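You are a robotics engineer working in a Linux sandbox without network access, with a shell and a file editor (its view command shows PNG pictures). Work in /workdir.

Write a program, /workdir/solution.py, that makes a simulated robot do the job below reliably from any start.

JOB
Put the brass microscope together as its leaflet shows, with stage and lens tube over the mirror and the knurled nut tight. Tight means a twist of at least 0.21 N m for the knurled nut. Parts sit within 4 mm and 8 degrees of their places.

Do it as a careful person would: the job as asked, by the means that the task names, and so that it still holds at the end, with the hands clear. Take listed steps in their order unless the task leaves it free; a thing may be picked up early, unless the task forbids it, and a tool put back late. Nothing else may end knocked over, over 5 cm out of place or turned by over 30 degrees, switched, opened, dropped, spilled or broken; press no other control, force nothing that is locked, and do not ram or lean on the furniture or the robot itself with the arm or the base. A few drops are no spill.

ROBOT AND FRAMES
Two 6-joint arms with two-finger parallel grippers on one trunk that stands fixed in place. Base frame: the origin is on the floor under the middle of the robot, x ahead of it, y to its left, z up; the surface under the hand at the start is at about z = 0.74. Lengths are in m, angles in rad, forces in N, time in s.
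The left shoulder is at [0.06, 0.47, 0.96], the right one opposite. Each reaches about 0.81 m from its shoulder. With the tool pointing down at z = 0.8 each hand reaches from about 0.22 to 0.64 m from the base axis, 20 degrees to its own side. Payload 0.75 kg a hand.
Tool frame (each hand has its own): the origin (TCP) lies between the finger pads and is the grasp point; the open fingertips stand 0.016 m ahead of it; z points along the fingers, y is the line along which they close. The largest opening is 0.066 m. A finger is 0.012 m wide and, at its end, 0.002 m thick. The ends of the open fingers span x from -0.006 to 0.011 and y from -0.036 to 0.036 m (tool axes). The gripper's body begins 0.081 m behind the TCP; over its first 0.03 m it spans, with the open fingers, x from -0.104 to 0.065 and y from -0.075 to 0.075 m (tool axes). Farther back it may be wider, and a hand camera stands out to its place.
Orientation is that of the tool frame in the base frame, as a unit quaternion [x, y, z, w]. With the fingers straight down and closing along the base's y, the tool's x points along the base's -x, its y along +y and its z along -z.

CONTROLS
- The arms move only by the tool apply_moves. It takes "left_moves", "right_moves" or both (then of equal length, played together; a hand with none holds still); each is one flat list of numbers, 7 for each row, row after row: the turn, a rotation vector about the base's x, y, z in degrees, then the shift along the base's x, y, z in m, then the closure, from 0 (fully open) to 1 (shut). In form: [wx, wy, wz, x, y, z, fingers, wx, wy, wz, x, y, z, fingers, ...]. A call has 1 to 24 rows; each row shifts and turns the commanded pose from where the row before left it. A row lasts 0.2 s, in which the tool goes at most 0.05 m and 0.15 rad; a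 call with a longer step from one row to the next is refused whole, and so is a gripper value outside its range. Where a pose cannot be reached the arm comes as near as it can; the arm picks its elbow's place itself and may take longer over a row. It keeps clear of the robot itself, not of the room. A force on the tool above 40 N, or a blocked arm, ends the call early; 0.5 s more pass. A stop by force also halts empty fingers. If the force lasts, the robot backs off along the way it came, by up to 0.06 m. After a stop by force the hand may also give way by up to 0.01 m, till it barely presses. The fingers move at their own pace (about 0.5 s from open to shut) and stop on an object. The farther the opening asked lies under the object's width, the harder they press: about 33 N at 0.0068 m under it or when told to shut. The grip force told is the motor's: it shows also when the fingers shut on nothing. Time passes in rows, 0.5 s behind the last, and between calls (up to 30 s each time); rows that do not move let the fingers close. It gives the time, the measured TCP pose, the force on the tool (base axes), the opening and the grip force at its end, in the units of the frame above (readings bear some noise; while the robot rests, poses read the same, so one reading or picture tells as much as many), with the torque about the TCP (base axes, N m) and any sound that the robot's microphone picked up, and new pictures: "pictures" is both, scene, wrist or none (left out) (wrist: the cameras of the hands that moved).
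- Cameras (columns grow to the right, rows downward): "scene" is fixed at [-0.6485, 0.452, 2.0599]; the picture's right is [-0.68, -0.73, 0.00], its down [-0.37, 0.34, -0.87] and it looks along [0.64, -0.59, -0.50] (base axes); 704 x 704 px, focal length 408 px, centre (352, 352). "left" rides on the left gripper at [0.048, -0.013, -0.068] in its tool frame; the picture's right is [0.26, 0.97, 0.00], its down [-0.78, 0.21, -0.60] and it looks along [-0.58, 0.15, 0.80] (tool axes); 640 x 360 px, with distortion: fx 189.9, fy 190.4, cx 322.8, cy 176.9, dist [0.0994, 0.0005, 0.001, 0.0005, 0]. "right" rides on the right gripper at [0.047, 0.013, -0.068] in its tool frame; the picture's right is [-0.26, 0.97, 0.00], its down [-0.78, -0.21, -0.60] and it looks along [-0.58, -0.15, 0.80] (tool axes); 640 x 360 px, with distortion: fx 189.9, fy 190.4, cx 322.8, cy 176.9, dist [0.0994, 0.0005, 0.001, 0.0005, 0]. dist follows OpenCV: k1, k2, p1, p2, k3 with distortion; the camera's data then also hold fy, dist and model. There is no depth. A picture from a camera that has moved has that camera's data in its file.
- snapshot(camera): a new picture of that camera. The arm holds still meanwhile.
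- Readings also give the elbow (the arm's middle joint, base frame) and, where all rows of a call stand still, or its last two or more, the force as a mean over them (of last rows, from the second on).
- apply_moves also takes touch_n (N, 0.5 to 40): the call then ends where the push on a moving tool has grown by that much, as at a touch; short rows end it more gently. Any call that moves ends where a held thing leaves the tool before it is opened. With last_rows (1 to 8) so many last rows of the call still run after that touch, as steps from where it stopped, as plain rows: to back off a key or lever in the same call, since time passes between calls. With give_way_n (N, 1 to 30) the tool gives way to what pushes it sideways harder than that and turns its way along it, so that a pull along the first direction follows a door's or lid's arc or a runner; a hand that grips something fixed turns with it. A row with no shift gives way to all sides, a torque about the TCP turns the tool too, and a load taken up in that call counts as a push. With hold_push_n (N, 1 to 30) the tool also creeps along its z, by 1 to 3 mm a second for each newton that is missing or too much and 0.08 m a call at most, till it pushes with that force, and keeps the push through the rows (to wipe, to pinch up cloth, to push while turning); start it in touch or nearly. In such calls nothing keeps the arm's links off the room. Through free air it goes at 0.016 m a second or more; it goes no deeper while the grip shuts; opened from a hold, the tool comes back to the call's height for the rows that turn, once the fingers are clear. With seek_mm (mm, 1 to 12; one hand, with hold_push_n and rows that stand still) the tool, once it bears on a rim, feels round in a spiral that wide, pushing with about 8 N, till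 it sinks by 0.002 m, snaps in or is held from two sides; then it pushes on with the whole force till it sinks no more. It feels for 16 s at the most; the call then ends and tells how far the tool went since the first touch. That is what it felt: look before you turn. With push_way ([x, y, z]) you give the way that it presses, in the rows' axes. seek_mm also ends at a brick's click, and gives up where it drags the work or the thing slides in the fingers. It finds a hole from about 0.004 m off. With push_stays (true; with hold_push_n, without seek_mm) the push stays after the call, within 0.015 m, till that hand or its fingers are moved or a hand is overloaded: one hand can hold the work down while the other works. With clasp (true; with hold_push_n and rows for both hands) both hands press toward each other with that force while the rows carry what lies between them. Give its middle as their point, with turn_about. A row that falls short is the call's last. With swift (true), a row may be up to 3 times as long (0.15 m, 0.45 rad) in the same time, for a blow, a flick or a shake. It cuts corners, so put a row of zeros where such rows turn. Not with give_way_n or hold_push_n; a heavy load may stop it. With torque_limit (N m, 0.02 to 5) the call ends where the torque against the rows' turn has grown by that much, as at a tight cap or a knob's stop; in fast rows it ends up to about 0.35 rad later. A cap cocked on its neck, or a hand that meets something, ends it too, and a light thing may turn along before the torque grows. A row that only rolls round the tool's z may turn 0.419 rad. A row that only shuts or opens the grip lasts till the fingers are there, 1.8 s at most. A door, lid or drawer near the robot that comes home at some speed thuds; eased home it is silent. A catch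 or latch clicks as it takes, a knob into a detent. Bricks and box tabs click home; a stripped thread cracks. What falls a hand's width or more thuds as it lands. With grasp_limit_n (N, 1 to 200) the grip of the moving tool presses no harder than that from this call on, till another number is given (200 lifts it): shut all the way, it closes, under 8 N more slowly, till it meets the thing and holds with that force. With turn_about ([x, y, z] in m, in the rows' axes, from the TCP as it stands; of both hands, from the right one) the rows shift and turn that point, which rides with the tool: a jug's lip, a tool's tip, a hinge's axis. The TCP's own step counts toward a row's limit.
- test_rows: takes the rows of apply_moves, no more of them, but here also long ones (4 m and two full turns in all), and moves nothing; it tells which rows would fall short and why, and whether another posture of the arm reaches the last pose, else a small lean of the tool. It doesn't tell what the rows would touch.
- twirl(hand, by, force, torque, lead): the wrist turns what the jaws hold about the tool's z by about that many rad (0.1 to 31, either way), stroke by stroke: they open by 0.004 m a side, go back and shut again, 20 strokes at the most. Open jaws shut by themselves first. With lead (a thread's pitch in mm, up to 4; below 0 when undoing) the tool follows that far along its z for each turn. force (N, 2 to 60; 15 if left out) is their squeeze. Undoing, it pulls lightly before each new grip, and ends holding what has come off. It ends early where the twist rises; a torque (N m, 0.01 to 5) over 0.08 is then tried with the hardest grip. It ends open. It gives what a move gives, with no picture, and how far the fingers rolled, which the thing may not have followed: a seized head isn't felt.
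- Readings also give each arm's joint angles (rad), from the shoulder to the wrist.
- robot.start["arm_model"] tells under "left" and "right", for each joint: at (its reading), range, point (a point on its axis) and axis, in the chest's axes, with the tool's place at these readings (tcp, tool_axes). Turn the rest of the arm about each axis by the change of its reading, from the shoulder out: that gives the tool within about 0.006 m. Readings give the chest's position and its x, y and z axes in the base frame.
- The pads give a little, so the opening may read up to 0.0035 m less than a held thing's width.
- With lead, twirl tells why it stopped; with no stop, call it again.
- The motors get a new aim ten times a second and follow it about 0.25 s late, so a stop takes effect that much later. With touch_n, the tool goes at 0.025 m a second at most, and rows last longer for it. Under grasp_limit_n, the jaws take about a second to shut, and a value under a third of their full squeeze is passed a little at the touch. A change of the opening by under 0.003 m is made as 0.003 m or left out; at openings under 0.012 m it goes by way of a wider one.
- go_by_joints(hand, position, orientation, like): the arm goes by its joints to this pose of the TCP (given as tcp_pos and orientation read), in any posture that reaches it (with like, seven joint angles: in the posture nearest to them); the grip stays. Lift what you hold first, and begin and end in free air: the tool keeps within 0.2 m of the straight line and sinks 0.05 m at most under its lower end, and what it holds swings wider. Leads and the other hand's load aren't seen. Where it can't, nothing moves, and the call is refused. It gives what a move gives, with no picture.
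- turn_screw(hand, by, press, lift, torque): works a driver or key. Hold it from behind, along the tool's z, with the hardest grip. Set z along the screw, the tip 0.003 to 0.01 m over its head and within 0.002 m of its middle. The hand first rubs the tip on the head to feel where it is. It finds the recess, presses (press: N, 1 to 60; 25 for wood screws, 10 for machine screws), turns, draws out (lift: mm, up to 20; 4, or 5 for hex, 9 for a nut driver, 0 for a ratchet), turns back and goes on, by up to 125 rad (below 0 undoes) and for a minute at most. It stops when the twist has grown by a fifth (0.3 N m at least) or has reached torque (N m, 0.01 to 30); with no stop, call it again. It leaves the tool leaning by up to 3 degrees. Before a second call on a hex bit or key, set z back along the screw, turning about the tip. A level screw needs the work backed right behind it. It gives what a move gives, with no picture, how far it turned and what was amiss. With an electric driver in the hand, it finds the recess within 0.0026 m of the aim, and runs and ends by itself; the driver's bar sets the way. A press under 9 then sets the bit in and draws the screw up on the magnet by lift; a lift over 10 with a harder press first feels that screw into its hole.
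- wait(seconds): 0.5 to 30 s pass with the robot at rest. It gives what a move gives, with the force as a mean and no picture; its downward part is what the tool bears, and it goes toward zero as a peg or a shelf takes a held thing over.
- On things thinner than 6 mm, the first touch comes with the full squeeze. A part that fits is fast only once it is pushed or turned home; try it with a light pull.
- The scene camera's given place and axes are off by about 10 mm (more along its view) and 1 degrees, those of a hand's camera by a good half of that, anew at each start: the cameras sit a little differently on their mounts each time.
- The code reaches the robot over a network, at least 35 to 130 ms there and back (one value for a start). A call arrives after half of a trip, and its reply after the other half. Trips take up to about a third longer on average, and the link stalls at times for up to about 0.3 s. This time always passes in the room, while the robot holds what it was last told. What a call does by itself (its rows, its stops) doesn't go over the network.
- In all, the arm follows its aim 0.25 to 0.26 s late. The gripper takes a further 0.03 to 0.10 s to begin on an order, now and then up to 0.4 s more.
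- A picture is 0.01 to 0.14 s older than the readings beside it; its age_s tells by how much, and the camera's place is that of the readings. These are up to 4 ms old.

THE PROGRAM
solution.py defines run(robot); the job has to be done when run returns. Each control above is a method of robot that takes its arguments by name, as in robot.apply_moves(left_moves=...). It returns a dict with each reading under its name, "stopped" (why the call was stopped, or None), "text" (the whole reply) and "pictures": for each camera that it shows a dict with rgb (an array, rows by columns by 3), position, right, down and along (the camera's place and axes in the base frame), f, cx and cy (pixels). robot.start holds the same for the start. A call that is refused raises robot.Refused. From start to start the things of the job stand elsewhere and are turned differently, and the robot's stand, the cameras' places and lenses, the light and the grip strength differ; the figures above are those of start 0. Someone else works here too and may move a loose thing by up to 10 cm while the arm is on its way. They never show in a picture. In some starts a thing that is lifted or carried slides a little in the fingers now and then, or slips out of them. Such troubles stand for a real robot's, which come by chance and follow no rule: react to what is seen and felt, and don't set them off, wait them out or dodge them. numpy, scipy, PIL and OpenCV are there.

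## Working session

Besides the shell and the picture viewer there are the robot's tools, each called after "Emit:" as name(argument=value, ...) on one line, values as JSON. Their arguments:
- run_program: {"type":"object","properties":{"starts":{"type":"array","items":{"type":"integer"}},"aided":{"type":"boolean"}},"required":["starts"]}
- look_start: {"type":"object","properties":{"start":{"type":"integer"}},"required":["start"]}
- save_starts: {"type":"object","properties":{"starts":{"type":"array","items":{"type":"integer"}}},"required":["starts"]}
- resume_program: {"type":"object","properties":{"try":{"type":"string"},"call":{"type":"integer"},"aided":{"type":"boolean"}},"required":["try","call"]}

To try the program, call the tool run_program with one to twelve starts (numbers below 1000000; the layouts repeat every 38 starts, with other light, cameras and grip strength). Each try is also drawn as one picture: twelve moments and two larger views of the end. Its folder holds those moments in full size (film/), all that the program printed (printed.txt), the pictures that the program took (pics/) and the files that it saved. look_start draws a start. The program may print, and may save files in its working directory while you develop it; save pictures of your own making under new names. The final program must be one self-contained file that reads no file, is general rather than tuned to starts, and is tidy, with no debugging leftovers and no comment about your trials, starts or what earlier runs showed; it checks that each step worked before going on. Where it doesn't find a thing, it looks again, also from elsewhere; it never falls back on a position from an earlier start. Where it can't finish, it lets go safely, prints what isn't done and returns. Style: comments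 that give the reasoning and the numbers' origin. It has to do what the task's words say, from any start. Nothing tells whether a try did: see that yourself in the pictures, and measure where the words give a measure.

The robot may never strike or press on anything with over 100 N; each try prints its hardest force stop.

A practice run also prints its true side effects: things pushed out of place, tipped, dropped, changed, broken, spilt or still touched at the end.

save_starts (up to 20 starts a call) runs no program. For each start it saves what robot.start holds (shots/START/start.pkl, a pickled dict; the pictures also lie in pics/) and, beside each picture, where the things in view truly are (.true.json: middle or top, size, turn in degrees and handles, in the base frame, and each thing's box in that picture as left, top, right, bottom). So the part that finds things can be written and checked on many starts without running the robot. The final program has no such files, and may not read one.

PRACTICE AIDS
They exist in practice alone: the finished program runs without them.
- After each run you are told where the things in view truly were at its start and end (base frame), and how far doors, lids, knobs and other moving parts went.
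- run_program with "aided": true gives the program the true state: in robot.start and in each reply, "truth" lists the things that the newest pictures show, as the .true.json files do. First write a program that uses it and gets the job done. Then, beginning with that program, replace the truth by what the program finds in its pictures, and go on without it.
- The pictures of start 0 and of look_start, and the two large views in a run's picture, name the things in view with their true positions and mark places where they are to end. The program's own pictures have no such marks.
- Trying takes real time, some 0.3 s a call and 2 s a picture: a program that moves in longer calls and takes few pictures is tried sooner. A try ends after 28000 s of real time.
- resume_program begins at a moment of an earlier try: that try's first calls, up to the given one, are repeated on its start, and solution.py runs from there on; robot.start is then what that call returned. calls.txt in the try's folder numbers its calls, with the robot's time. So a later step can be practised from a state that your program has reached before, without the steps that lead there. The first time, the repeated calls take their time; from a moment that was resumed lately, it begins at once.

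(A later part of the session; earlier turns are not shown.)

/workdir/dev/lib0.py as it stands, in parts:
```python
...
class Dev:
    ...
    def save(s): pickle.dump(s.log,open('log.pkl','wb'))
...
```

Emit:
run_program(starts=[19004,19423,19842,20263,20682,21102,21521,21940,22360,22794,23215,23634], aided=false)

```text
start 19004: the program ran to its end; ended at 1395 s after 943 calls; force stops 0; side effects: none; picture: runs/046_start19004/film.png
truly, at the start (base frame, m): swivel mirror middle [0.343, -0.178, 0.784], turned -77.0 degrees; microscope stage middle [0.456, 0.131, 0.749], turned 24.0 degrees; brass column middle [0.684, -0.216, 0.757], turned -25.0 degrees; microscope arm middle [0.367, -0.075, 0.752], turned 123.0 degrees; lens tube middle [0.524, -0.187, 0.795], turned -65.0 degrees; black eyepiece middle [0.397, -0.259, 0.756], turned 153.0 degrees; knurled nut middle [0.333, 0.14, 0.747], turned -53.0 degrees; microscope foot middle [0.512, -0.015, 0.814], turned -90.0 degrees; optics block middle [0.399, -0.18, 0.757], turned -92.0 degrees; green plug middle [0.319, -0.407, 0.747], turned 0.0 degrees; red plug middle [0.474, -0.397, 0.747], turned 0.0 degrees; yellow plug middle [0.369, -0.452, 0.747], turned 0.0 degrees; blue plug middle [0.424, -0.457, 0.747], turned 0.0 degrees
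truly, at the end (base frame, m): swivel mirror middle [0.357, -0.056, 0.77], turned -93.0 degrees; microscope stage middle [0.378, -0.056, 0.813], turned -91.0 degrees; brass column middle [0.417, -0.056, 0.839], turned 37.0 degrees; microscope arm middle [0.386, -0.056, 0.868], turned -91.0 degrees; lens tube middle [0.358, -0.056, 0.879], turned -36.0 degrees; black eyepiece middle [0.358, -0.056, 0.931], turned -175.0 degrees; knurled nut middle [0.417, -0.056, 0.881], turned -133.0 degrees; green plug middle [0.319, -0.407, 0.747], turned 0.0 degrees; yellow plug middle [0.369, -0.452, 0.747], turned 0.0 degrees; blue plug middle [0.424, -0.457, 0.747], turned 0.0 degrees; red plug middle [0.474, -0.397, 0.747], turned 0.0 degrees; optics block middle [0.399, -0.181, 0.757], turned -92.0 degrees
A step failed: the arm slipped out of the fingers.
A step failed: the column slipped out of the fingers.
The microscope is put together; its nut held against 0.32 N m.

start 19423: the program ran to its end; ended at 1313 s after 857 calls; force stops 0; side effects: none; picture: runs/046_start19423/film.png
truly, at the start (base frame, m): swivel mirror middle [0.427, -0.241, 0.784], turned -71.0 degrees; microscope stage middle [0.341, 0.166, 0.749], turned 147.0 degrees; brass column middle [0.446, -0.162, 0.757], turned -60.0 degrees; microscope arm middle [0.502, 0.151, 0.752], turned 174.0 degrees; lens tube middle [0.343, 0.037, 0.795], turned -149.0 degrees; black eyepiece middle [0.589, -0.12, 0.756], turned 153.0 degrees; knurled nut middle [0.335, -0.356, 0.747], turned -118.0 degrees; microscope foot middle [0.462, -0.015, 0.814], turned -90.0 degrees; optics block middle [0.483, -0.237, 0.757], turned -86.0 degrees; green plug middle [0.269, -0.407, 0.747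], turned 0.0 degrees; red plug middle [0.424, -0.397, 0.747], turned 0.0 degrees; yellow plug middle [0.319, -0.452, 0.747], turned 0.0 degrees; blue plug middle [0.374, -0.457, 0.747], turned 0.0 degrees; microscope leaflet middle [0.764, 0.035, 0.873], turned -87.0 degrees
truly, at the end (base frame, m): swivel mirror middle [0.355, -0.068, 0.77], turned -77.0 degrees; microscope stage middle [0.375, -0.063, 0.813], turned -78.0 degrees; brass column middle [0.414, -0.055, 0.839], turned -55.0 degrees; microscope arm middle [0.383, -0.062, 0.868], turned -78.0 degrees; lens tube middle [0.356, -0.068, 0.879], turned -146.0 degrees; black eyepiece middle [0.356, -0.068, 0.931], turned -179.0 degrees; knurled nut middle [0.414, -0.055, 0.881], turned 95.0 degrees; green plug middle [0.269, -0.407, 0.747], turned 0.0 degrees; yellow plug middle [0.319, -0.452, 0.747], turned 0.0 degrees; blue plug middle [0.374, -0.457, 0.747], turned 0.0 degrees; red plug middle [0.424, -0.397, 0.747], turned 0.0 degrees; optics block middle [0.482, -0.237, 0.757], turned -86.0 degrees; telegraph set middle [0.572, -0.665, 0.813], turned -90.0 degrees
The microscope is put together; its nut held against 0.41 N m.

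start 19842: the program ran to its end; ended at 1334 s after 895 calls; force stops 0; side effects: none; picture: runs/046_start19842/film.png
truly, at the start (base frame, m): swivel mirror middle [0.469, -0.118, 0.784], turned -78.0 degrees; microscope stage middle [0.336, 0.283, 0.749], turned -130.0 degrees; brass column middle [0.58, 0.101, 0.757], turned -20.0 degrees; microscope arm middle [0.537, 0.223, 0.752], turned -44.0 degrees; lens tube middle [0.352, 0.129, 0.795], turned -62.0 degrees; black eyepiece middle [0.456, 0.178, 0.756], turned 142.0 degrees; knurled nut middle [0.273, 0.132, 0.747], turned -52.0 degrees; microscope foot middle [0.463, 0.085, 0.814], turned -90.0 degrees; green plug middle [0.269, -0.307, 0.747], turned 0.0 degrees; optics block middle [0.525, -0.121, 0.757], turned -93.0 degrees; red plug middle [0.424, -0.297, 0.747], turned 0.0 degrees; yellow plug middle [0.319, -0.352, 0.747], turned 0.0 degrees; blue plug middle [0.374, -0.357, 0.747], turned 0.0 degrees
truly, at the end (base frame, m): swivel mirror middle [0.306, -0.047, 0.77], turned -63.0 degrees; microscope stage middle [0.324, -0.038, 0.813], turned -63.0 degrees; brass column middle [0.36, -0.019, 0.839], turned -11.0 degrees; microscope arm middle [0.332, -0.034, 0.868], turned -63.0 degrees; lens tube middle [0.307, -0.047, 0.879], turned -81.0 degrees; black eyepiece middle [0.307, -0.047, 0.931], turned 85.0 degrees; knurled nut middle [0.36, -0.019, 0.881], turned -143.0 degrees; yellow plug middle [0.319, -0.352, 0.747], turned 0.0 degrees; blue plug middle [0.374, -0.357, 0.747], turned 0.0 degrees; green plug middle [0.269, -0.307, 0.747], turned 0.0 degrees; red plug middle [0.424, -0.297, 0.747], turned 0.0 degrees; telegraph set middle [0.572, -0.565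, 0.813], turned -90.0 degrees
A step failed: the column slipped out of the fingers.
A step failed: the arm isn't where it was.
The microscope is put together; its nut held against 0.37 N m.

start 20263: the program ran to its end; ended at 1123 s after 815 calls; force stops 0; side effects: none; picture: runs/046_start20263/film.png
truly, at the start (base frame, m): swivel mirror middle [0.341, 0.02, 0.784], turned -101.0 degrees; microscope stage middle [0.47, 0.344, 0.749], turned -142.0 degrees; brass column middle [0.346, 0.242, 0.757], turned -155.0 degrees; microscope arm middle [0.639, 0.229, 0.752], turned -106.0 degrees; lens tube middle [0.537, 0.014, 0.795], turned 31.0 degrees; black eyepiece middle [0.478, 0.223, 0.756], turned 7.0 degrees; knurled nut middle [0.324, -0.152, 0.747], turned 75.0 degrees; optics block middle [0.392, -0.005, 0.757], turned -116.0 degrees; green plug middle [0.319, -0.257, 0.747], turned 0.0 degrees; yellow plug middle [0.369, -0.302, 0.747], turned 0.0 degrees; red plug middle [0.474, -0.247, 0.747], turned 0.0 degrees; blue plug middle [0.424, -0.307, 0.747], turned 0.0 degrees; microscope foot middle [0.513, 0.135, 0.814], turned -90.0 degrees
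truly, at the end (base frame, m): swivel mirror middle [0.448, 0.146, 0.77], turned -82.0 degrees; microscope stage middle [0.468, 0.148, 0.813], turned -83.0 degrees; brass column middle [0.507, 0.153, 0.839], turned -43.0 degrees; microscope arm middle [0.476, 0.149, 0.868], turned -83.0 degrees; lens tube middle [0.448, 0.146, 0.879], turned 5.0 degrees; black eyepiece middle [0.448, 0.146, 0.931], turned -67.0 degrees; knurled nut middle [0.508, 0.153, 0.881], turned 67.0 degrees; yellow plug middle [0.369, -0.302, 0.747], turned 0.0 degrees; green plug middle [0.319, -0.257, 0.747], turned 0.0 degrees; blue plug middle [0.424, -0.307, 0.747], turned 0.0 degrees; red plug middle [0.474, -0.247, 0.747], turned 0.0 degrees; telegraph set middle [0.622, -0.515, 0.813], turned -90.0 degrees; microscope foot middle [0.465, 0.148, 0.814], turned -83.0 degrees
The microscope is put together; its nut held against 0.34 N m.

start 20682: the program ran to its end; ended at 1345 s after 993 calls; force stops 0; side effects: none; picture: runs/046_start20682/film.png
truly, at the start (base frame, m): swivel mirror middle [0.484, -0.122, 0.784], turned -78.0 degrees; microscope stage middle [0.42, 0.207, 0.749], turned -1.0 degrees; brass column middle [0.448, 0.022, 0.757], turned -86.0 degrees; microscope arm middle [0.549, 0.187, 0.752], turned 15.0 degrees; lens tube middle [0.641, -0.237, 0.795], turned -117.0 degrees; black eyepiece middle [0.367, 0.116, 0.756], turned -119.0 degrees; knurled nut middle [0.45, -0.054, 0.747], turned 171.0 degrees; green plug middle [0.369, -0.357, 0.747], turned 0.0 degrees; yellow plug middle [0.419, -0.402, 0.747], turned 0.0 degrees; optics block middle [0.54, -0.125, 0.757], turned -93.0 degrees; red plug middle [0.524, -0.347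, 0.747], turned 0.0 degrees; blue plug middle [0.474, -0.407, 0.747], turned 0.0 degrees; microscope foot middle [0.563, 0.035, 0.814], turned -90.0 degrees
truly, at the end (base frame, m): swivel mirror middle [0.485, 0.191, 0.77], turned -75.0 degrees; microscope stage middle [0.505, 0.196, 0.813], turned -75.0 degrees; brass column middle [0.542, 0.206, 0.839], turned -75.0 degrees; microscope arm middle [0.512, 0.198, 0.868], turned -75.0 degrees; lens tube middle [0.485, 0.191, 0.879], turned -53.0 degrees; black eyepiece middle [0.485, 0.191, 0.931], turned -106.0 degrees; knurled nut middle [0.543, 0.206, 0.881], turned 130.0 degrees; green plug middle [0.369, -0.357, 0.747], turned 0.0 degrees; yellow plug middle [0.419, -0.402, 0.747], turned 0.0 degrees; blue plug middle [0.474, -0.407, 0.747], turned 0.0 degrees; red plug middle [0.524, -0.347, 0.747], turned 0.0 degrees; microscope foot middle [0.502, 0.196, 0.814], turned -75.0 degrees
A step failed: the nut has tipped between the pads.
The microscope is put together; its nut held against 0.36 N m.

start 21102: the program ran to its end; ended at 1099 s after 793 calls; force stops 0; side effects: none; picture: runs/046_start21102/film.png
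truly, at the start (base frame, m): swivel mirror middle [0.459, -0.01, 0.784], turned -65.0 degrees; microscope stage middle [0.309, 0.345, 0.749], turned 22.0 degrees; brass column middle [0.606, 0.197, 0.757], turned -100.0 degrees; microscope arm middle [0.555, 0.292, 0.752], turned 60.0 degrees; lens tube middle [0.362, 0.1, 0.795], turned 8.0 degrees; black eyepiece middle [0.428, 0.093, 0.756], turned -135.0 degrees; knurled nut middle [0.334, -0.091, 0.747], turned 69.0 degrees; microscope foot middle [0.463, 0.185, 0.814], turned -90.0 degrees; green plug middle [0.269, -0.207, 0.747], turned 0.0 degrees; optics block middle [0.514, -0.001, 0.757], turned -80.0 degrees; red plug middle [0.424, -0.197, 0.747], turned 0.0 degrees; yellow plug middle [0.319, -0.252, 0.747], turned 0.0 degrees; blue plug middle [0.374, -0.257, 0.747], turned 0.0 degrees
truly, at the end (base frame, m): swivel mirror middle [0.445, 0.185, 0.77], turned -90.0 degrees; microscope stage middle [0.465, 0.185, 0.813], turned -90.0 degrees; brass column middle [0.505, 0.185, 0.839], turned 159.0 degrees; microscope arm middle [0.473, 0.185, 0.868], turned -90.0 degrees; lens tube middle [0.445, 0.185, 0.879], turned 31.0 degrees; black eyepiece middle [0.445, 0.185, 0.931], turned -66.0 degrees; knurled nut middle [0.505, 0.185, 0.881], turned 73.0 degrees; yellow plug middle [0.319, -0.252, 0.747], turned 0.0 degrees; blue plug middle [0.374, -0.257, 0.747], turned 0.0 degrees; green plug middle [0.269, -0.207, 0.747], turned 0.0 degrees; telegraph set middle [0.572, -0.465, 0.813], turned -90.0 degrees; red plug middle [0.424, -0.197, 0.747], turned 0.0 degrees; microscope foot middle [0.462, 0.185, 0.814], turned -90.0 degrees
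A step failed: the column isn't where it was.
The microscope is put together; its nut held against 0.37 N m.

start 21521: the program ran to its end; ended at 1246 s after 852 calls; force stops 0; side effects: none; picture: runs/046_start21521/film.png
truly, at the start (base frame, m): swivel mirror middle [0.344, -0.17, 0.784], turned -67.0 degrees; microscope stage middle [0.316, 0.138, 0.749], turned 88.0 degrees; brass column middle [0.359, -0.072, 0.757], turned 80.0 degrees; microscope arm middle [0.593, 0.017, 0.752], turned -109.0 degrees; lens tube middle [0.6, -0.103, 0.795], turned 121.0 degrees; black eyepiece middle [0.305, -0.248, 0.756], turned 153.0 degrees; knurled nut middle [0.295, 0.01, 0.747], turned -128.0 degrees; optics block middle [0.399, -0.161, 0.757], turned -82.0 degrees; microscope foot middle [0.462, -0.015, 0.814], turned -90.0 degrees; red plug middle [0.424, -0.397, 0.747], turned 0.0 degrees; green plug middle [0.269, -0.407, 0.747], turned 0.0 degrees; yellow plug middle [0.319, -0.452, 0.747], turned 0.0 degrees; blue plug middle [0.374, -0.457, 0.747], turned 0.0 degrees
truly, at the end (base frame, m): swivel mirror middle [0.381, 0.037, 0.77], turned -58.0 degrees; microscope stage middle [0.398, 0.048, 0.813], turned -57.0 degrees; brass column middle [0.432, 0.069, 0.839], turned 74.0 degrees; microscope arm middle [0.405, 0.052, 0.868], turned -57.0 degrees; lens tube middle [0.381, 0.037, 0.879], turned 143.0 degrees; black eyepiece middle [0.382, 0.037, 0.931], turned 98.0 degrees; knurled nut middle [0.431, 0.07, 0.881], turned -161.0 degrees; green plug middle [0.269, -0.407, 0.747], turned 0.0 degrees; yellow plug middle [0.319, -0.452, 0.747], turned 0.0 degrees; blue plug middle [0.374, -0.457, 0.747], turned 0.0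 degrees; red plug middle [0.424, -0.397, 0.747], turned 0.0 degrees; optics block middle [0.398, -0.163, 0.757], turned -81.0 degrees; telegraph set middle [0.572, -0.665, 0.813], turned -90.0 degrees
The microscope is put together; its nut held against 0.34 N m.

start 21940: the program ran to its end; ended at 1169 s after 798 calls; force stops 0; side effects: none; picture: runs/046_start21940/film.png
truly, at the start (base frame, m): swivel mirror middle [0.423, -0.065, 0.784], turned -78.0 degrees; microscope stage middle [0.471, 0.23, 0.749], turned 166.0 degrees; brass column middle [0.361, 0.256, 0.757], turned -79.0 degrees; microscope arm middle [0.613, 0.305, 0.752], turned -153.0 degrees; lens tube middle [0.578, -0.078, 0.795], turned -69.0 degrees; black eyepiece middle [0.332, -0.157, 0.756], turned 2.0 degrees; knurled nut middle [0.524, -0.206, 0.747], turned -166.0 degrees; optics block middle [0.479, -0.068, 0.757], turned -93.0 degrees; green plug middle [0.319, -0.307, 0.747], turned 0.0 degrees; microscope foot middle [0.513, 0.085, 0.814], turned -90.0 degrees; yellow plug middle [0.369, -0.352, 0.747], turned 0.0 degrees; red plug middle [0.474, -0.297, 0.747], turned 0.0 degrees; blue plug middle [0.424, -0.357, 0.747], turned 0.0 degrees
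truly, at the end (base frame, m): swivel mirror middle [0.348, 0.051, 0.77], turned -88.0 degrees; microscope stage middle [0.368, 0.051, 0.813], turned -89.0 degrees; brass column middle [0.407, 0.051, 0.839], turned -92.0 degrees; microscope arm middle [0.376, 0.051, 0.868], turned -89.0 degrees; lens tube middle [0.348, 0.051, 0.879], turned -48.0 degrees; black eyepiece middle [0.348, 0.051, 0.931], turned -47.0 degrees; knurled nut middle [0.408, 0.052, 0.881], turned -107.0 degrees; yellow plug middle [0.369, -0.352, 0.747], turned 0.0 degrees; green plug middle [0.319, -0.307, 0.747], turned 0.0 degrees; blue plug middle [0.424, -0.357, 0.747], turned 0.0 degrees; red plug middle [0.474, -0.297, 0.747], turned 0.0 degrees; telegraph set middle [0.622, -0.565, 0.813], turned -90.0 degrees
The microscope is put together; its nut held against 0.35 N m.

start 22360: the program ran to its end; ended at 1100 s after 771 calls; force stops 0; side effects: none; picture: runs/046_start22360/film.png
truly, at the start (base frame, m): swivel mirror middle [0.453, -0.133, 0.784], turned -51.0 degrees; microscope stage middle [0.306, 0.129, 0.749], turned -122.0 degrees; brass column middle [0.358, -0.196, 0.757], turned -149.0 degrees; microscope arm middle [0.464, 0.208, 0.752], turned -13.0 degrees; lens tube middle [0.599, 0.04, 0.795], turned -14.0 degrees; black eyepiece middle [0.604, -0.094, 0.757], turned -10.0 degrees; knurled nut middle [0.362, -0.1, 0.747], turned 96.0 degrees; microscope foot middle [0.463, 0.035, 0.814], turned -90.0 degrees; optics block middle [0.504, -0.111, 0.757], turned -66.0 degrees; red plug middle [0.424, -0.347, 0.747], turned 0.0 degrees; green plug middle [0.269, -0.357, 0.747], turned 0.0 degrees; blue plug middle [0.374, -0.407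, 0.747], turned 0.0 degrees; yellow plug middle [0.319, -0.402, 0.747], turned 0.0 degrees
truly, at the end (base frame, m): swivel mirror middle [0.337, 0.02, 0.77], turned -72.0 degrees; microscope stage middle [0.356, 0.025, 0.813], turned -74.0 degrees; brass column middle [0.394, 0.036, 0.839], turned 175.0 degrees; microscope arm middle [0.364, 0.027, 0.868], turned -74.0 degrees; lens tube middle [0.337, 0.02, 0.879], turned -9.0 degrees; black eyepiece middle [0.337, 0.02, 0.931], turned 50.0 degrees; knurled nut middle [0.394, 0.036, 0.881], turned 134.0 degrees; yellow plug middle [0.319, -0.402, 0.747], turned 0.0 degrees; green plug middle [0.269, -0.357, 0.747], turned 0.0 degrees; blue plug middle [0.374, -0.407, 0.747], turned 0.0 degrees; red plug middle [0.424, -0.347, 0.747], turned 0.0 degrees; telegraph set middle [0.572, -0.615, 0.813], turned -90.0 degrees
The microscope is put together; its nut held against 0.35 N m.

start 22794: the program ran to its end; ended at 1439 s after 1039 calls; force stops 0; side effects: none; picture: runs/046_start22794/film.png
truly, at the start (base frame, m): swivel mirror middle [0.449, -0.12, 0.784], turned -56.0 degrees; microscope stage middle [0.703, 0.198, 0.749], turned -143.0 degrees; brass column middle [0.426, -0.225, 0.757], turned 118.0 degrees; microscope arm middle [0.563, 0.16, 0.752], turned -22.0 degrees; lens tube middle [0.412, 0.004, 0.795], turned 69.0 degrees; black eyepiece middle [0.666, -0.102, 0.756], turned -66.0 degrees; knurled nut middle [0.458, 0.161, 0.747], turned -120.0 degrees; optics block middle [0.502, -0.102, 0.757], turned -71.0 degrees; green plug middle [0.369, -0.357, 0.747], turned 0.0 degrees; yellow plug middle [0.419, -0.402, 0.747], turned 0.0 degrees; red plug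 middle [0.524, -0.347, 0.747], turned 0.0 degrees; microscope foot middle [0.563, 0.035, 0.814], turned -90.0 degrees; blue plug middle [0.474, -0.407, 0.747], turned 0.0 degrees
truly, at the end (base frame, m): swivel mirror middle [0.399, 0.094, 0.77], turned -97.0 degrees; microscope stage middle [0.419, 0.092, 0.813], turned -98.0 degrees; brass column middle [0.458, 0.086, 0.839], turned 90.0 degrees; microscope arm middle [0.427, 0.09, 0.868], turned -98.0 degrees; lens tube middle [0.399, 0.094, 0.879], turned 68.0 degrees; black eyepiece middle [0.399, 0.094, 0.931], turned -69.0 degrees; knurled nut middle [0.459, 0.086, 0.881], turned 147.0 degrees; green plug middle [0.369, -0.357, 0.747], turned 0.0 degrees; yellow plug middle [0.419, -0.402, 0.747], turned 0.0 degrees; blue plug middle [0.474, -0.407, 0.747], turned 0.0 degrees; red plug middle [0.524, -0.347, 0.747], turned 0.0 degrees
The microscope is put together; its nut held against 0.37 N m.

start 23215: the program ran to its end; ended at 1246 s after 910 calls; force stops 0; side effects: none; picture: runs/046_start23215/film.png
truly, at the start (base frame, m): swivel mirror middle [0.538, -0.067, 0.784], turned -55.0 degrees; microscope stage middle [0.392, 0.332, 0.749], turned 66.0 degrees; brass column middle [0.386, 0.188, 0.757], turned -33.0 degrees; microscope arm middle [0.644, 0.243, 0.752], turned -151.0 degrees; lens tube middle [0.331, 0.128, 0.795], turned 141.0 degrees; black eyepiece middle [0.376, 0.067, 0.756], turned -3.0 degrees; knurled nut middle [0.459, -0.118, 0.747], turned 155.0 degrees; microscope foot middle [0.513, 0.135, 0.814], turned -90.0 degrees; green plug middle [0.319, -0.257, 0.747], turned 0.0 degrees; yellow plug middle [0.369, -0.302, 0.747], turned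 0.0 degrees; red plug middle [0.474, -0.247, 0.747], turned 0.0 degrees; blue plug middle [0.424, -0.307, 0.747], turned 0.0 degrees; optics block middle [0.59, -0.047, 0.757], turned -70.0 degrees
truly, at the end (base frame, m): swivel mirror middle [0.46, 0.106, 0.77], turned -36.0 degrees; microscope stage middle [0.472, 0.122, 0.813], turned -37.0 degrees; brass column middle [0.496, 0.153, 0.839], turned 14.0 degrees; microscope arm middle [0.477, 0.128, 0.868], turned -37.0 degrees; lens tube middle [0.46, 0.106, 0.879], turned 161.0 degrees; black eyepiece middle [0.46, 0.106, 0.931], turned -12.0 degrees; knurled nut middle [0.496, 0.154, 0.881], turned 107.0 degrees; yellow plug middle [0.369, -0.302, 0.747], turned 0.0 degrees; green plug middle [0.319, -0.257, 0.747], turned 0.0 degrees; blue plug middle [0.424, -0.307, 0.747], turned 0.0 degrees; red plug middle [0.474, -0.247, 0.747], turned 0.0 degrees; telegraph set middle [0.622, -0.515, 0.813], turned -90.0 degrees
The microscope is put together; its nut held against 0.37 N m.

start 23634: the program ran to its end; ended at 966 s after 719 calls; force stops 0; side effects: none; picture: runs/046_start23634/film.png
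truly, at the start (base frame, m): swivel mirror middle [0.455, 0.078, 0.784], turned -22.0 degrees; microscope stage middle [0.3, 0.116, 0.749], turned -131.0 degrees; brass column middle [0.574, 0.219, 0.757], turned 152.0 degrees; microscope arm middle [0.306, 0.448, 0.752], turned 103.0 degrees; lens tube middle [0.461, -0.073, 0.795], turned -72.0 degrees; black eyepiece middle [0.544, -0.028, 0.756], turned 36.0 degrees; knurled nut middle [0.38, -0.006, 0.747], turned 22.0 degrees; optics block middle [0.489, 0.122, 0.757], turned -37.0 degrees; green plug middle [0.549, -0.168, 0.747], turned 45.0 degrees; microscope foot middle [0.408, 0.246, 0.814], turned -45.0 degrees; yellow plug middle [0.616, -0.165, 0.747], turned 45.0 degrees; red plug middle [0.651, -0.051, 0.747], turned 45.0 degrees; blue plug middle [0.658, -0.129, 0.747], turned 45.0 degrees
truly, at the end (base frame, m): swivel mirror middle [0.396, 0.234, 0.77], turned -46.0 degrees; microscope stage middle [0.41, 0.248, 0.813], turned -45.0 degrees; brass column middle [0.438, 0.276, 0.839], turned 150.0 degrees; microscope arm middle [0.416, 0.254, 0.868], turned -45.0 degrees; lens tube middle [0.396, 0.234, 0.879], turned -23.0 degrees; black eyepiece middle [0.396, 0.234, 0.931], turned 83.0 degrees; knurled nut middle [0.438, 0.277, 0.881], turned 28.0 degrees; microscope foot middle [0.408, 0.247, 0.814], turned -45.0 degrees; microscope leaflet middle [0.659, 0.409, 0.873], turned -45.0 degrees
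The microscope is put together; its nut held against 0.36 N m.
```

View /workdir/runs/046_start19004/film.png

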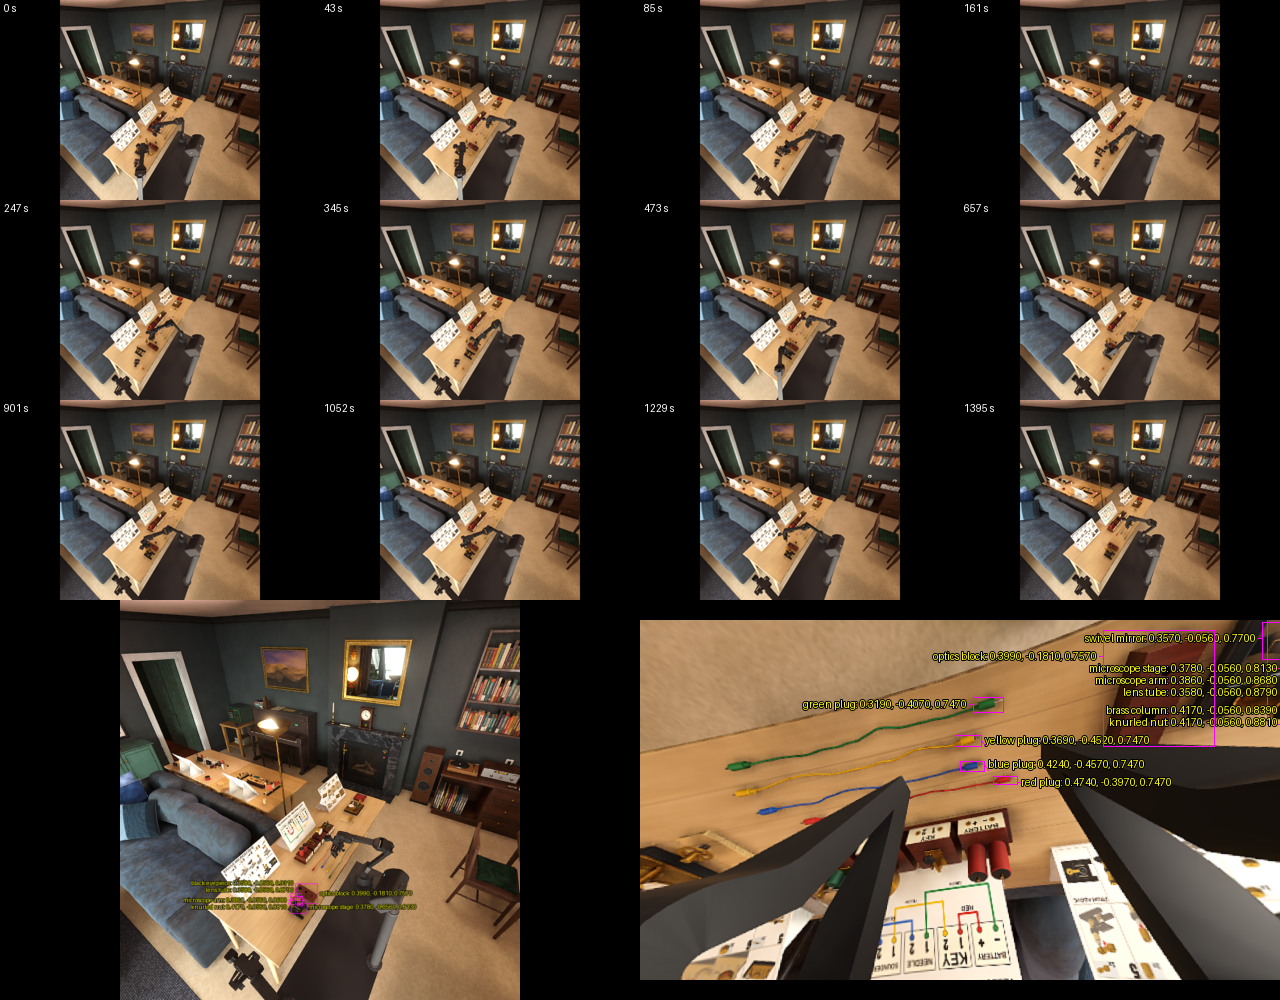

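View /workdir/runs/046_start19842/film.png

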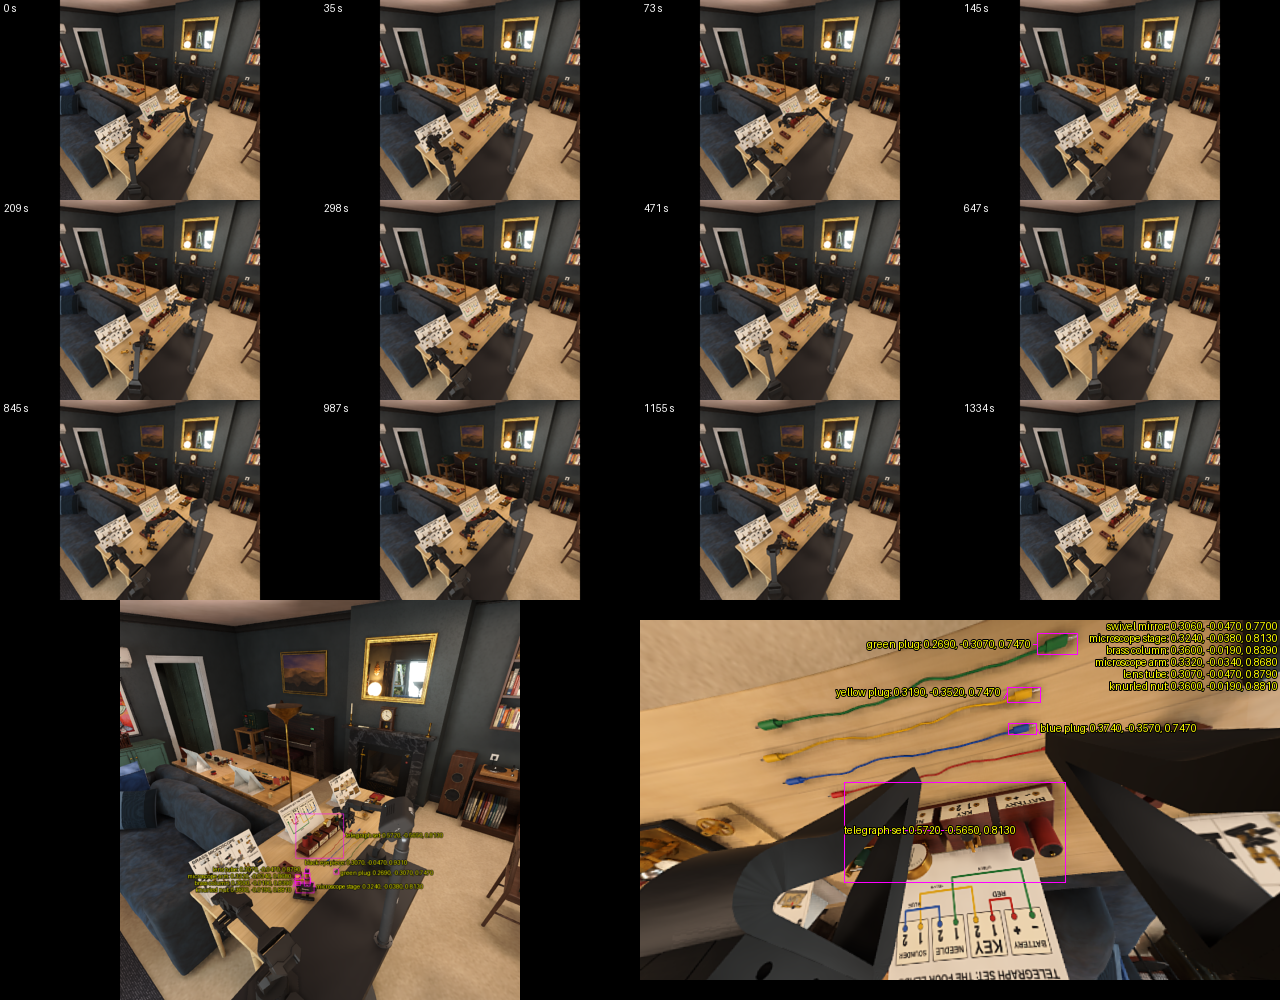

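```bash
cd /workdir; ls runs/046_start19004 runs/046_start19004/film; for d in runs/046_*; do echo $d; cat $d/printed.txt; done; sed -n 1,60p solution.py
```

```text
runs/046_start19004:
calls.txt
film
film.png
pics
printed.txt
solution.py

runs/046_start19004/film:
00_0s.png
01_43s.png
02_85s.png
03_161s.png
04_247s.png
05_345s.png
06_473s.png
07_657s.png
08_901s.png
09_1052s.png
10_1229s.png
11_1395s.png
runs/046_start19004
A step failed: the arm slipped out of the fingers.
A step failed: the column slipped out of the fingers.
The microscope is put together; its nut held against 0.32 N m.
runs/046_start19423
The microscope is put together; its nut held against 0.41 N m.
runs/046_start19842
A step failed: the column slipped out of the fingers.
A step failed: the arm isn't where it was.
The microscope is put together; its nut held against 0.37 N m.
runs/046_start20263
The microscope is put together; its nut held against 0.34 N m.
runs/046_start20682
A step failed: the nut has tipped between the pads.
The microscope is put together; its nut held against 0.36 N m.
runs/046_start21102
A step failed: the column isn't where it was.
The microscope is put together; its nut held against 0.37 N m.
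runs/046_start21521
The microscope is put together; its nut held against 0.34 N m.
runs/046_start21940
The microscope is put together; its nut held against 0.35 N m.
runs/046_start22360
The microscope is put together; its nut held against 0.35 N m.
runs/046_start22794
The microscope is put together; its nut held against 0.37 N m.
runs/046_start23215
The microscope is put together; its nut held against 0.37 N m.
runs/046_start23634
The microscope is put together; its nut held against 0.36 N m.
"""Puts the brass microscope together in its leaflet's order, and tightens the knurled nut.

The motors' readings are off by more than the holes' play, so the hand cameras guide everything.
Models of the parts are fitted to the edges in each picture, and one Kalman filter keeps the
parts' places together with each arm's errors. A planner chooses hand and grip for the part that
is due; where it has to, it first slides the foot within easy reach, clears a part out of the way
or hands one over by way of the table. Each part is let down with a light push and felt into its
hole, and the nut is turned stroke by stroke till the twist is well above what the job asks for.

Each step is checked by the grip's opening, the hand's travel or a picture. Where one fails, the
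hands get clear, whatever is in doubt is looked for again, and the work goes on from what is found.
"""
import collections
import contextlib
import functools
import itertools

import cv2
import numpy as np
from scipy import ndimage
from scipy.spatial import ConvexHull
from scipy.spatial.transform import Rotation

MM = 1e-3
DEG = np.pi / 180


# ------------------------------------------------------------------ poses
# A pose is a 4 x 4 matrix. A small change of a pose is six numbers in the
# pose's own frame: a rotation vector, then a shift.

def rot(x=0.0, y=0.0, z=0.0):
    return cv2.Rodrigues(np.array([x, y, z], float))[0]


def rotvec(matrix):
    return Rotation.from_matrix(matrix[..., :3, :3]).as_rotvec()


def pose(turn=None, at=(0, 0, 0)):
    out = np.eye(4)
    if turn is not None:
        out[:3, :3] = turn
    out[:3, 3] = at
    return out


def shift(x=0.0, y=0.0, z=0.0):
    return pose(at=(x, y, z))


def inv(p):
    return pose(p[:3, :3].T, -p[:3, :3].T @ p[:3, 3])


def apply(p, points):
    return np.asarray(points) @ p[:3, :3].T + p[:3, 3]


def changed(p, change):
```

```bash
cd /workdir; cmp solution.py dev/final_v3.py && cmp solution.py runs/046_start23634/solution.py && echo "solution is the tried one"; for d in runs/046_*; do echo $d $(ls $d/pics/*.png | tail -4 | xargs -n1 basename); done; tail -25 runs/046_start19004/calls.txt | cut -c1-160; grep -n -i -E "start [0-9]|trial|earlier run|DBG|open\(|truth|pickle|imwrite" solution.py | head
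```

```text
solution is the tried one
runs/046_start19004 991_left.png 994_right.png 996_right.png 998_right.png
runs/046_start19423 902_left.png 907_right.png 909_right.png 911_right.png
runs/046_start19842 942_left.png 946_right.png 948_right.png 950_right.png
runs/046_start20263 859_left.png 863_right.png 865_right.png 868_right.png
runs/046_start20682 982_left.png 985_left.png 990_left.png 995_left.png
runs/046_start21102 837_left.png 841_right.png 843_right.png 846_right.png
runs/046_start21521 897_left.png 901_right.png 903_right.png 905_right.png
runs/046_start21940 842_left.png 846_right.png 850_right.png 852_right.png
runs/046_start22360 813_left.png 817_right.png 819_right.png 821_right.png
runs/046_start22794 984_left.png 990_left.png 992_left.png 998_left.png
runs/046_start23215 955_left.png 959_right.png 961_right.png 963_right.png
runs/046_start23634 761_left.png 766_right.png 768_right.png 770_right.png
919 1328.5 s apply_moves
920 1329.3 s apply_moves
921 1333.8 s apply_moves
922 1334.7 s apply_moves
923 1340.3 s apply_moves
924 1341.2 s apply_moves
925 1342.0 s apply_moves
926 1345.8 s apply_moves
927 1346.6 s apply_moves
928 1351.5 s apply_moves
929 1357.0 s apply_moves
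930 1359.6 s apply_moves
931 1360.4 s apply_moves
932 1363.7 s apply_moves
933 1364.5 s apply_moves
934 1368.7 s apply_moves
935 1369.5 s apply_moves
936 1374.8 s apply_moves
937 1380.3 s apply_moves
938 1381.1 s apply_moves
939 1384.7 s apply_moves
940 1385.5 s apply_moves
941 1389.4 s apply_moves
942 1390.2 s apply_moves
943 1394.9 s apply_moves
```

```bash
cd /workdir; tail -170 solution.py
```

```text
        belief, scene, back = self.belief, self.scene().but(mirror=shift(z=-1)), shift(z=-50 * MM)
        choices = [(scene.strain(hand, belief.place("foot") @ grip @ back, HOVER), hand, grip)
                   for hand in self.hands.values() for grip in YOKE_GRIPS
                   if all(scene.clearance(hand, hand.joints_for(tool), YOKE_OPENING) > 2 * MM
                          for tool in straight(belief.place("foot") @ grip, belief.place("foot") @ grip @ back))]
        cost, hand, grip = min(choices, key=lambda choice: choice[0], default=(np.inf, None, None))
        if cost == np.inf:
            raise Hopeless("no hand reaches the mirror to turn it back")
        # The upright stands 18.3 mm from the peg.
        grip = shift(18.3 * MM * error * np.sign(grip[1, 3])) @ grip
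        self.go(hand, raised(belief.place("foot") @ grip @ back, 5 * MM), YOKE_OPENING)
        try:
            for short in (back, shift(z=-20 * MM)):
                self.look(hand)
                hand.steer(belief.place("foot") @ grip @ short, 2 * MM, stride=6 * MM)
            self.look(hand)
            if norm(hand.steer(belief.place("foot") @ grip, 0.8 * MM, FINGERTIP, 5 * MM)) < 5 * MM:
                hand.shut(8)
        finally:
            hand.set_gap(YOKE_OPENING)
            hand.steer(belief.place("foot") @ grip @ back, 3 * MM, stride=6 * MM)

    def square_mirror(self):
        """A jolt can turn the mirror on its peg. Tells whether it was seen to stand right."""
        turn, error = self.mirror_turn(), 0
        for _ in range(4):
            if turn is None or abs(turn) < 4.5 * DEG:
                break
            self.pinch_yoke(error)
            turn = self.mirror_turn()
            error += 0.6 * np.clip(turn or 0, -8 * DEG, 8 * DEG)
        return turn is not None and abs(turn) < 8 * DEG

    def undone(self):
        scene = self.scene()
        return [name for name in ORDER if not scene.seated(name)]

    def inspect(self):
        """Look at the finished microscope afresh from several sides; tells whether all is in place."""
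        belief = self.belief
        hand = min(self.hands.values(), key=lambda hand: norm(hand.arm.shoulder - belief.place("foot")[:3, 3]))
        for name in ORDER[1:]:
            belief.loosen(name, spread(1.5 * DEG, 1 * MM))
        self.tour(hand, apply(belief.place("foot"), (0.04, 0, 0)), 3)
        self.mind_misses(2)
        if self.undone():
            return False
        self.mirror_seen = self.square_mirror()
        return True

    def choose(self, due, scene):
        """The next move towards seating this part, or None."""
        for hand in self.hands.values():
            if hand.holds:
                return scene.plan(due) if hand.holds == due else scene.relay(hand.holds, list(scene.takes(hand.holds)))
        move = None
        # The foot can be slid only while its post is bare.
        if not self.foot_placed and self.moves["foot"] < 5 and due in ORDER[:2]:
            move = scene.plan_foot()
            self.foot_placed = move is None
        move = move or scene.plan(due)
        return move and scene.with_foresight(move, [name for name in ORDER if self.moves[name] < 3])

    def advance(self):
        """Do the next thing; False when nothing is left."""
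        self.mind_misses(4)
        if not self.covered and self.scene().seated("stage"):
            # From now on the mirror can only turn on its peg; that is seen to last.
            self.covered.add("mirror")
            self.misses["mirror"] = 0
            self.belief.add("mirror", "foot", PARTS["mirror"].seat, np.zeros((6, 6)))
        due = next(iter(self.undone()), None)
        if not self.tight and due in ("tube", "eyepiece", None) and not any(hand.holds for hand in self.hands.values()):
            self.tighten()
            return True
        if due is None:
            return not self.inspect()
        move = self.choose(due, self.scene()) or self.choose(due, self.scene().but(-5 * MM))
        if move is None or self.moves[move.name] > 9:
            raise Hopeless(f"no hand can bring the {due} to its place")
        self.moves[move.name] += 1
        move.hand.tried.append((move.name, move.grip))
        self.carry_out(move)
        move.hand.tried.pop()
        self.confirmed.clear()
        return True

    def back_off(self, hand):
        """Take a hand up and away from what it was at."""
        if hand.holds == "foot":
            self.release(hand, None)
        elif hand.holds:
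            self.lift(hand)
        elif hand.low:
            hand.set_gap(min(FULL_GAP, max(hand.gap + 8 * MM, 34 * MM)))
            hand.rise(HOVER)

    def recover(self, trouble):
        """Get clear, and find whatever is in doubt."""
        belief = self.belief
        for name in trouble.names:
            # What a part sits on may have been moved with it.
            self.doubted |= {name, belief.parent[name]} & set(PARTS)
        for hand in self.hands.values():
            if hand.slipped:
                self.doubted.add(hand.holds)
                belief.hang(hand.holds, None)
                hand.holds = None
        if "foot" in self.doubted:
            self.foot_placed = False
        for hand in self.hands.values():
            self.back_off(hand)
            # A part that is still between the pads, but not as it was taken, is best taken anew.
            if hand.holds in self.doubted:
                self.let_go(hand)
        if self.doubted:
            self.find_again()

    def work(self):
        self.survey()
        last = None
        for _ in range(20):
            try:
                if last:
                    self.recover(last)
                while self.advance():
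                    pass
                return
            except Trouble as trouble:
                print(f"A step failed: {trouble}.")
                last = trouble
        raise last

    def let_go(self, hand):
        """Put down what the hand holds, on bare table if there is a way, and else just where it is."""
        try:
            self.back_off(hand)
            scene = self.scene()
            move = hand.holds and scene.relay(hand.holds, list(scene.takes(hand.holds)))
            if move:
                self.carry_out(move)
        except Trouble:
            pass
        if hand.holds:
            hand.holds = None
            hand.sink(hand.place, tries=40)
            self.back_off(hand)

    def finish(self):
        """Leave both hands empty and clear of the work."""
        for step in (self.let_go, self.park):
            for hand in self.hands.values():
                try:
                    step(hand)
                except Trouble as trouble:
                    print(f"While taking the hands away, {trouble}.")


def run(robot):
    job = Job(robot)
    try:
        job.work()
        print(f"The microscope is put together; its nut held against {max(job.twists[-3:]):.2f} N m.")
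        if not job.mirror_seen:
            print("The mirror wasn't seen to stand square under the stage.")
    except (Trouble, Hopeless) as trouble:
        undone = [f"the {name} isn't in place" for name in job.undone()] + ["the nut isn't tight"] * (not job.tight)
        print(f"Stopped because {trouble}. Not done: {'; '.join(undone) or 'the last check'}.")
    finally:
        job.finish()
```

```bash
cd /workdir; cat > dev/last_views.py <<'E'
import glob, os, re
from PIL import Image, ImageDraw
runs = sorted(glob.glob('runs/046_*'))
W, H = 480, 270
sheet = Image.new('RGB', (W * 3, H * 4))
for i, d in enumerate(runs):
    pics = [p for p in glob.glob(d + '/pics/*.png') if 'scene' not in p]
    pics.sort(key=lambda p: int(os.path.basename(p).split('_')[0]))
    im = Image.open(pics[-1]).convert('RGB').crop((120, 0, 520, 225)).resize((W, H), Image.LANCZOS)
    ImageDraw.Draw(im).text((4, 4), d.split('start')[1] + ' ' + os.path.basename(pics[-1]), fill=(0, 255, 0))
    sheet.paste(im, (i % 3 * W, i // 3 * H))
sheet.save('dev/last_views_046.png')
E
python3 dev/last_views.py
```

```text
(no output)
```

View /workdir/dev/last_views_046.png

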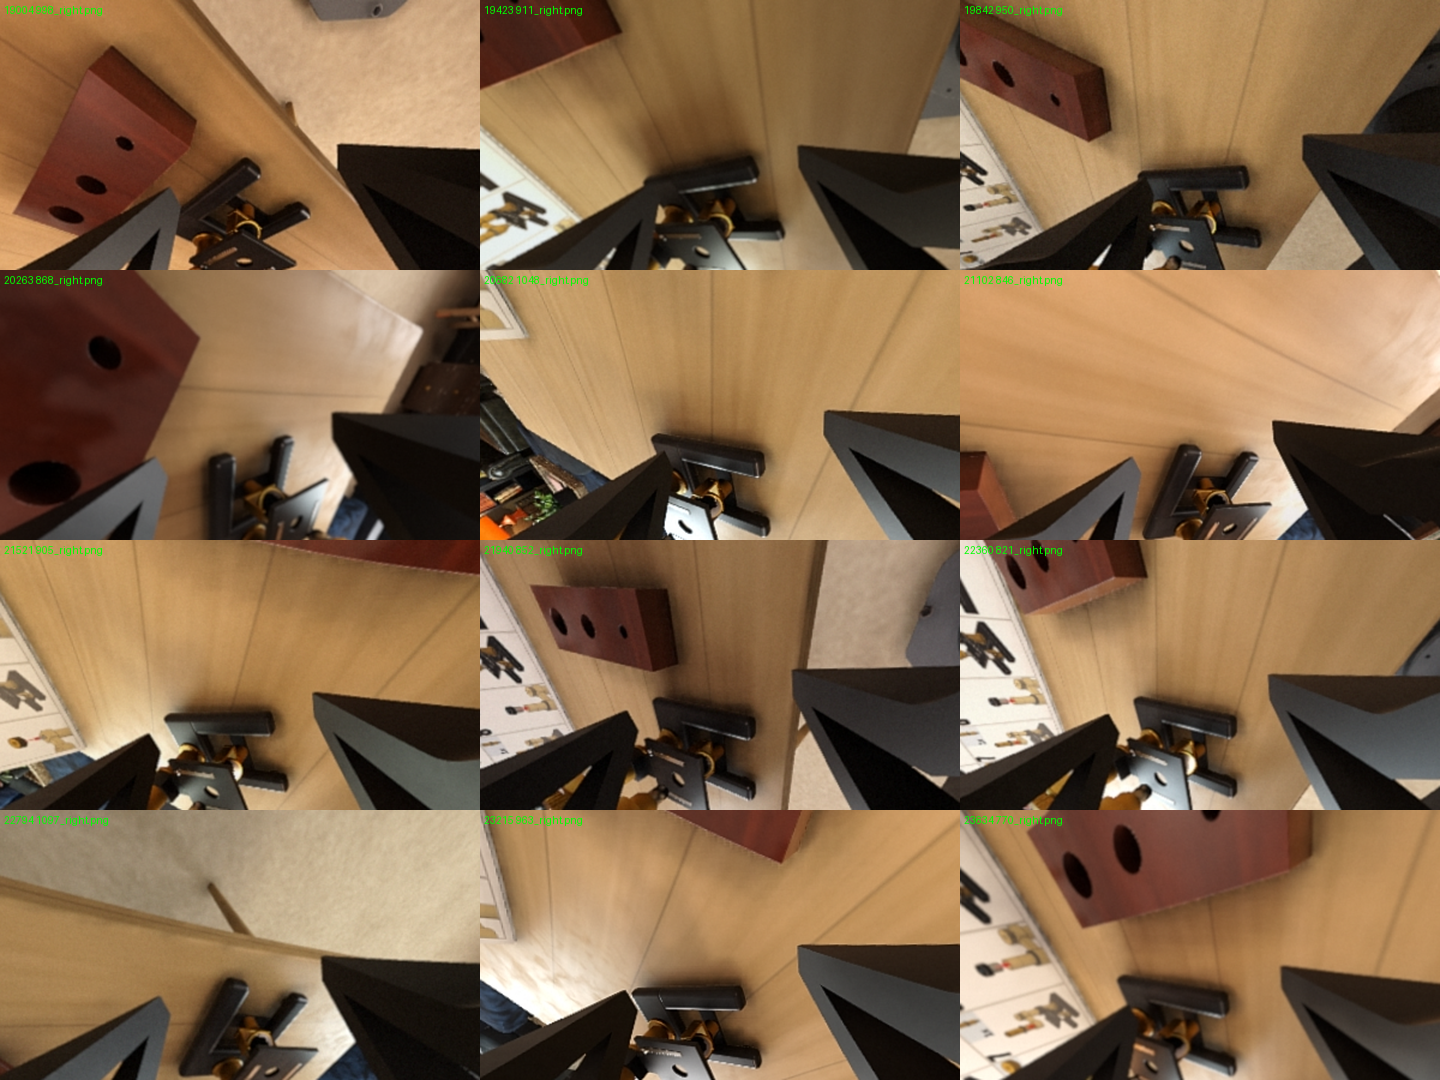

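```bash
cd /workdir; sed -i 's/crop((120, 0, 520, 225))/crop((110, 120, 537, 360))/; s/last_views_046.png/last_views_046_low.png/' dev/last_views.py; python3 dev/last_views.py; cmp solution.py runs/046_start23634/solution.py && echo "solution is the tried one"
```

```text
solution is the tried one
```

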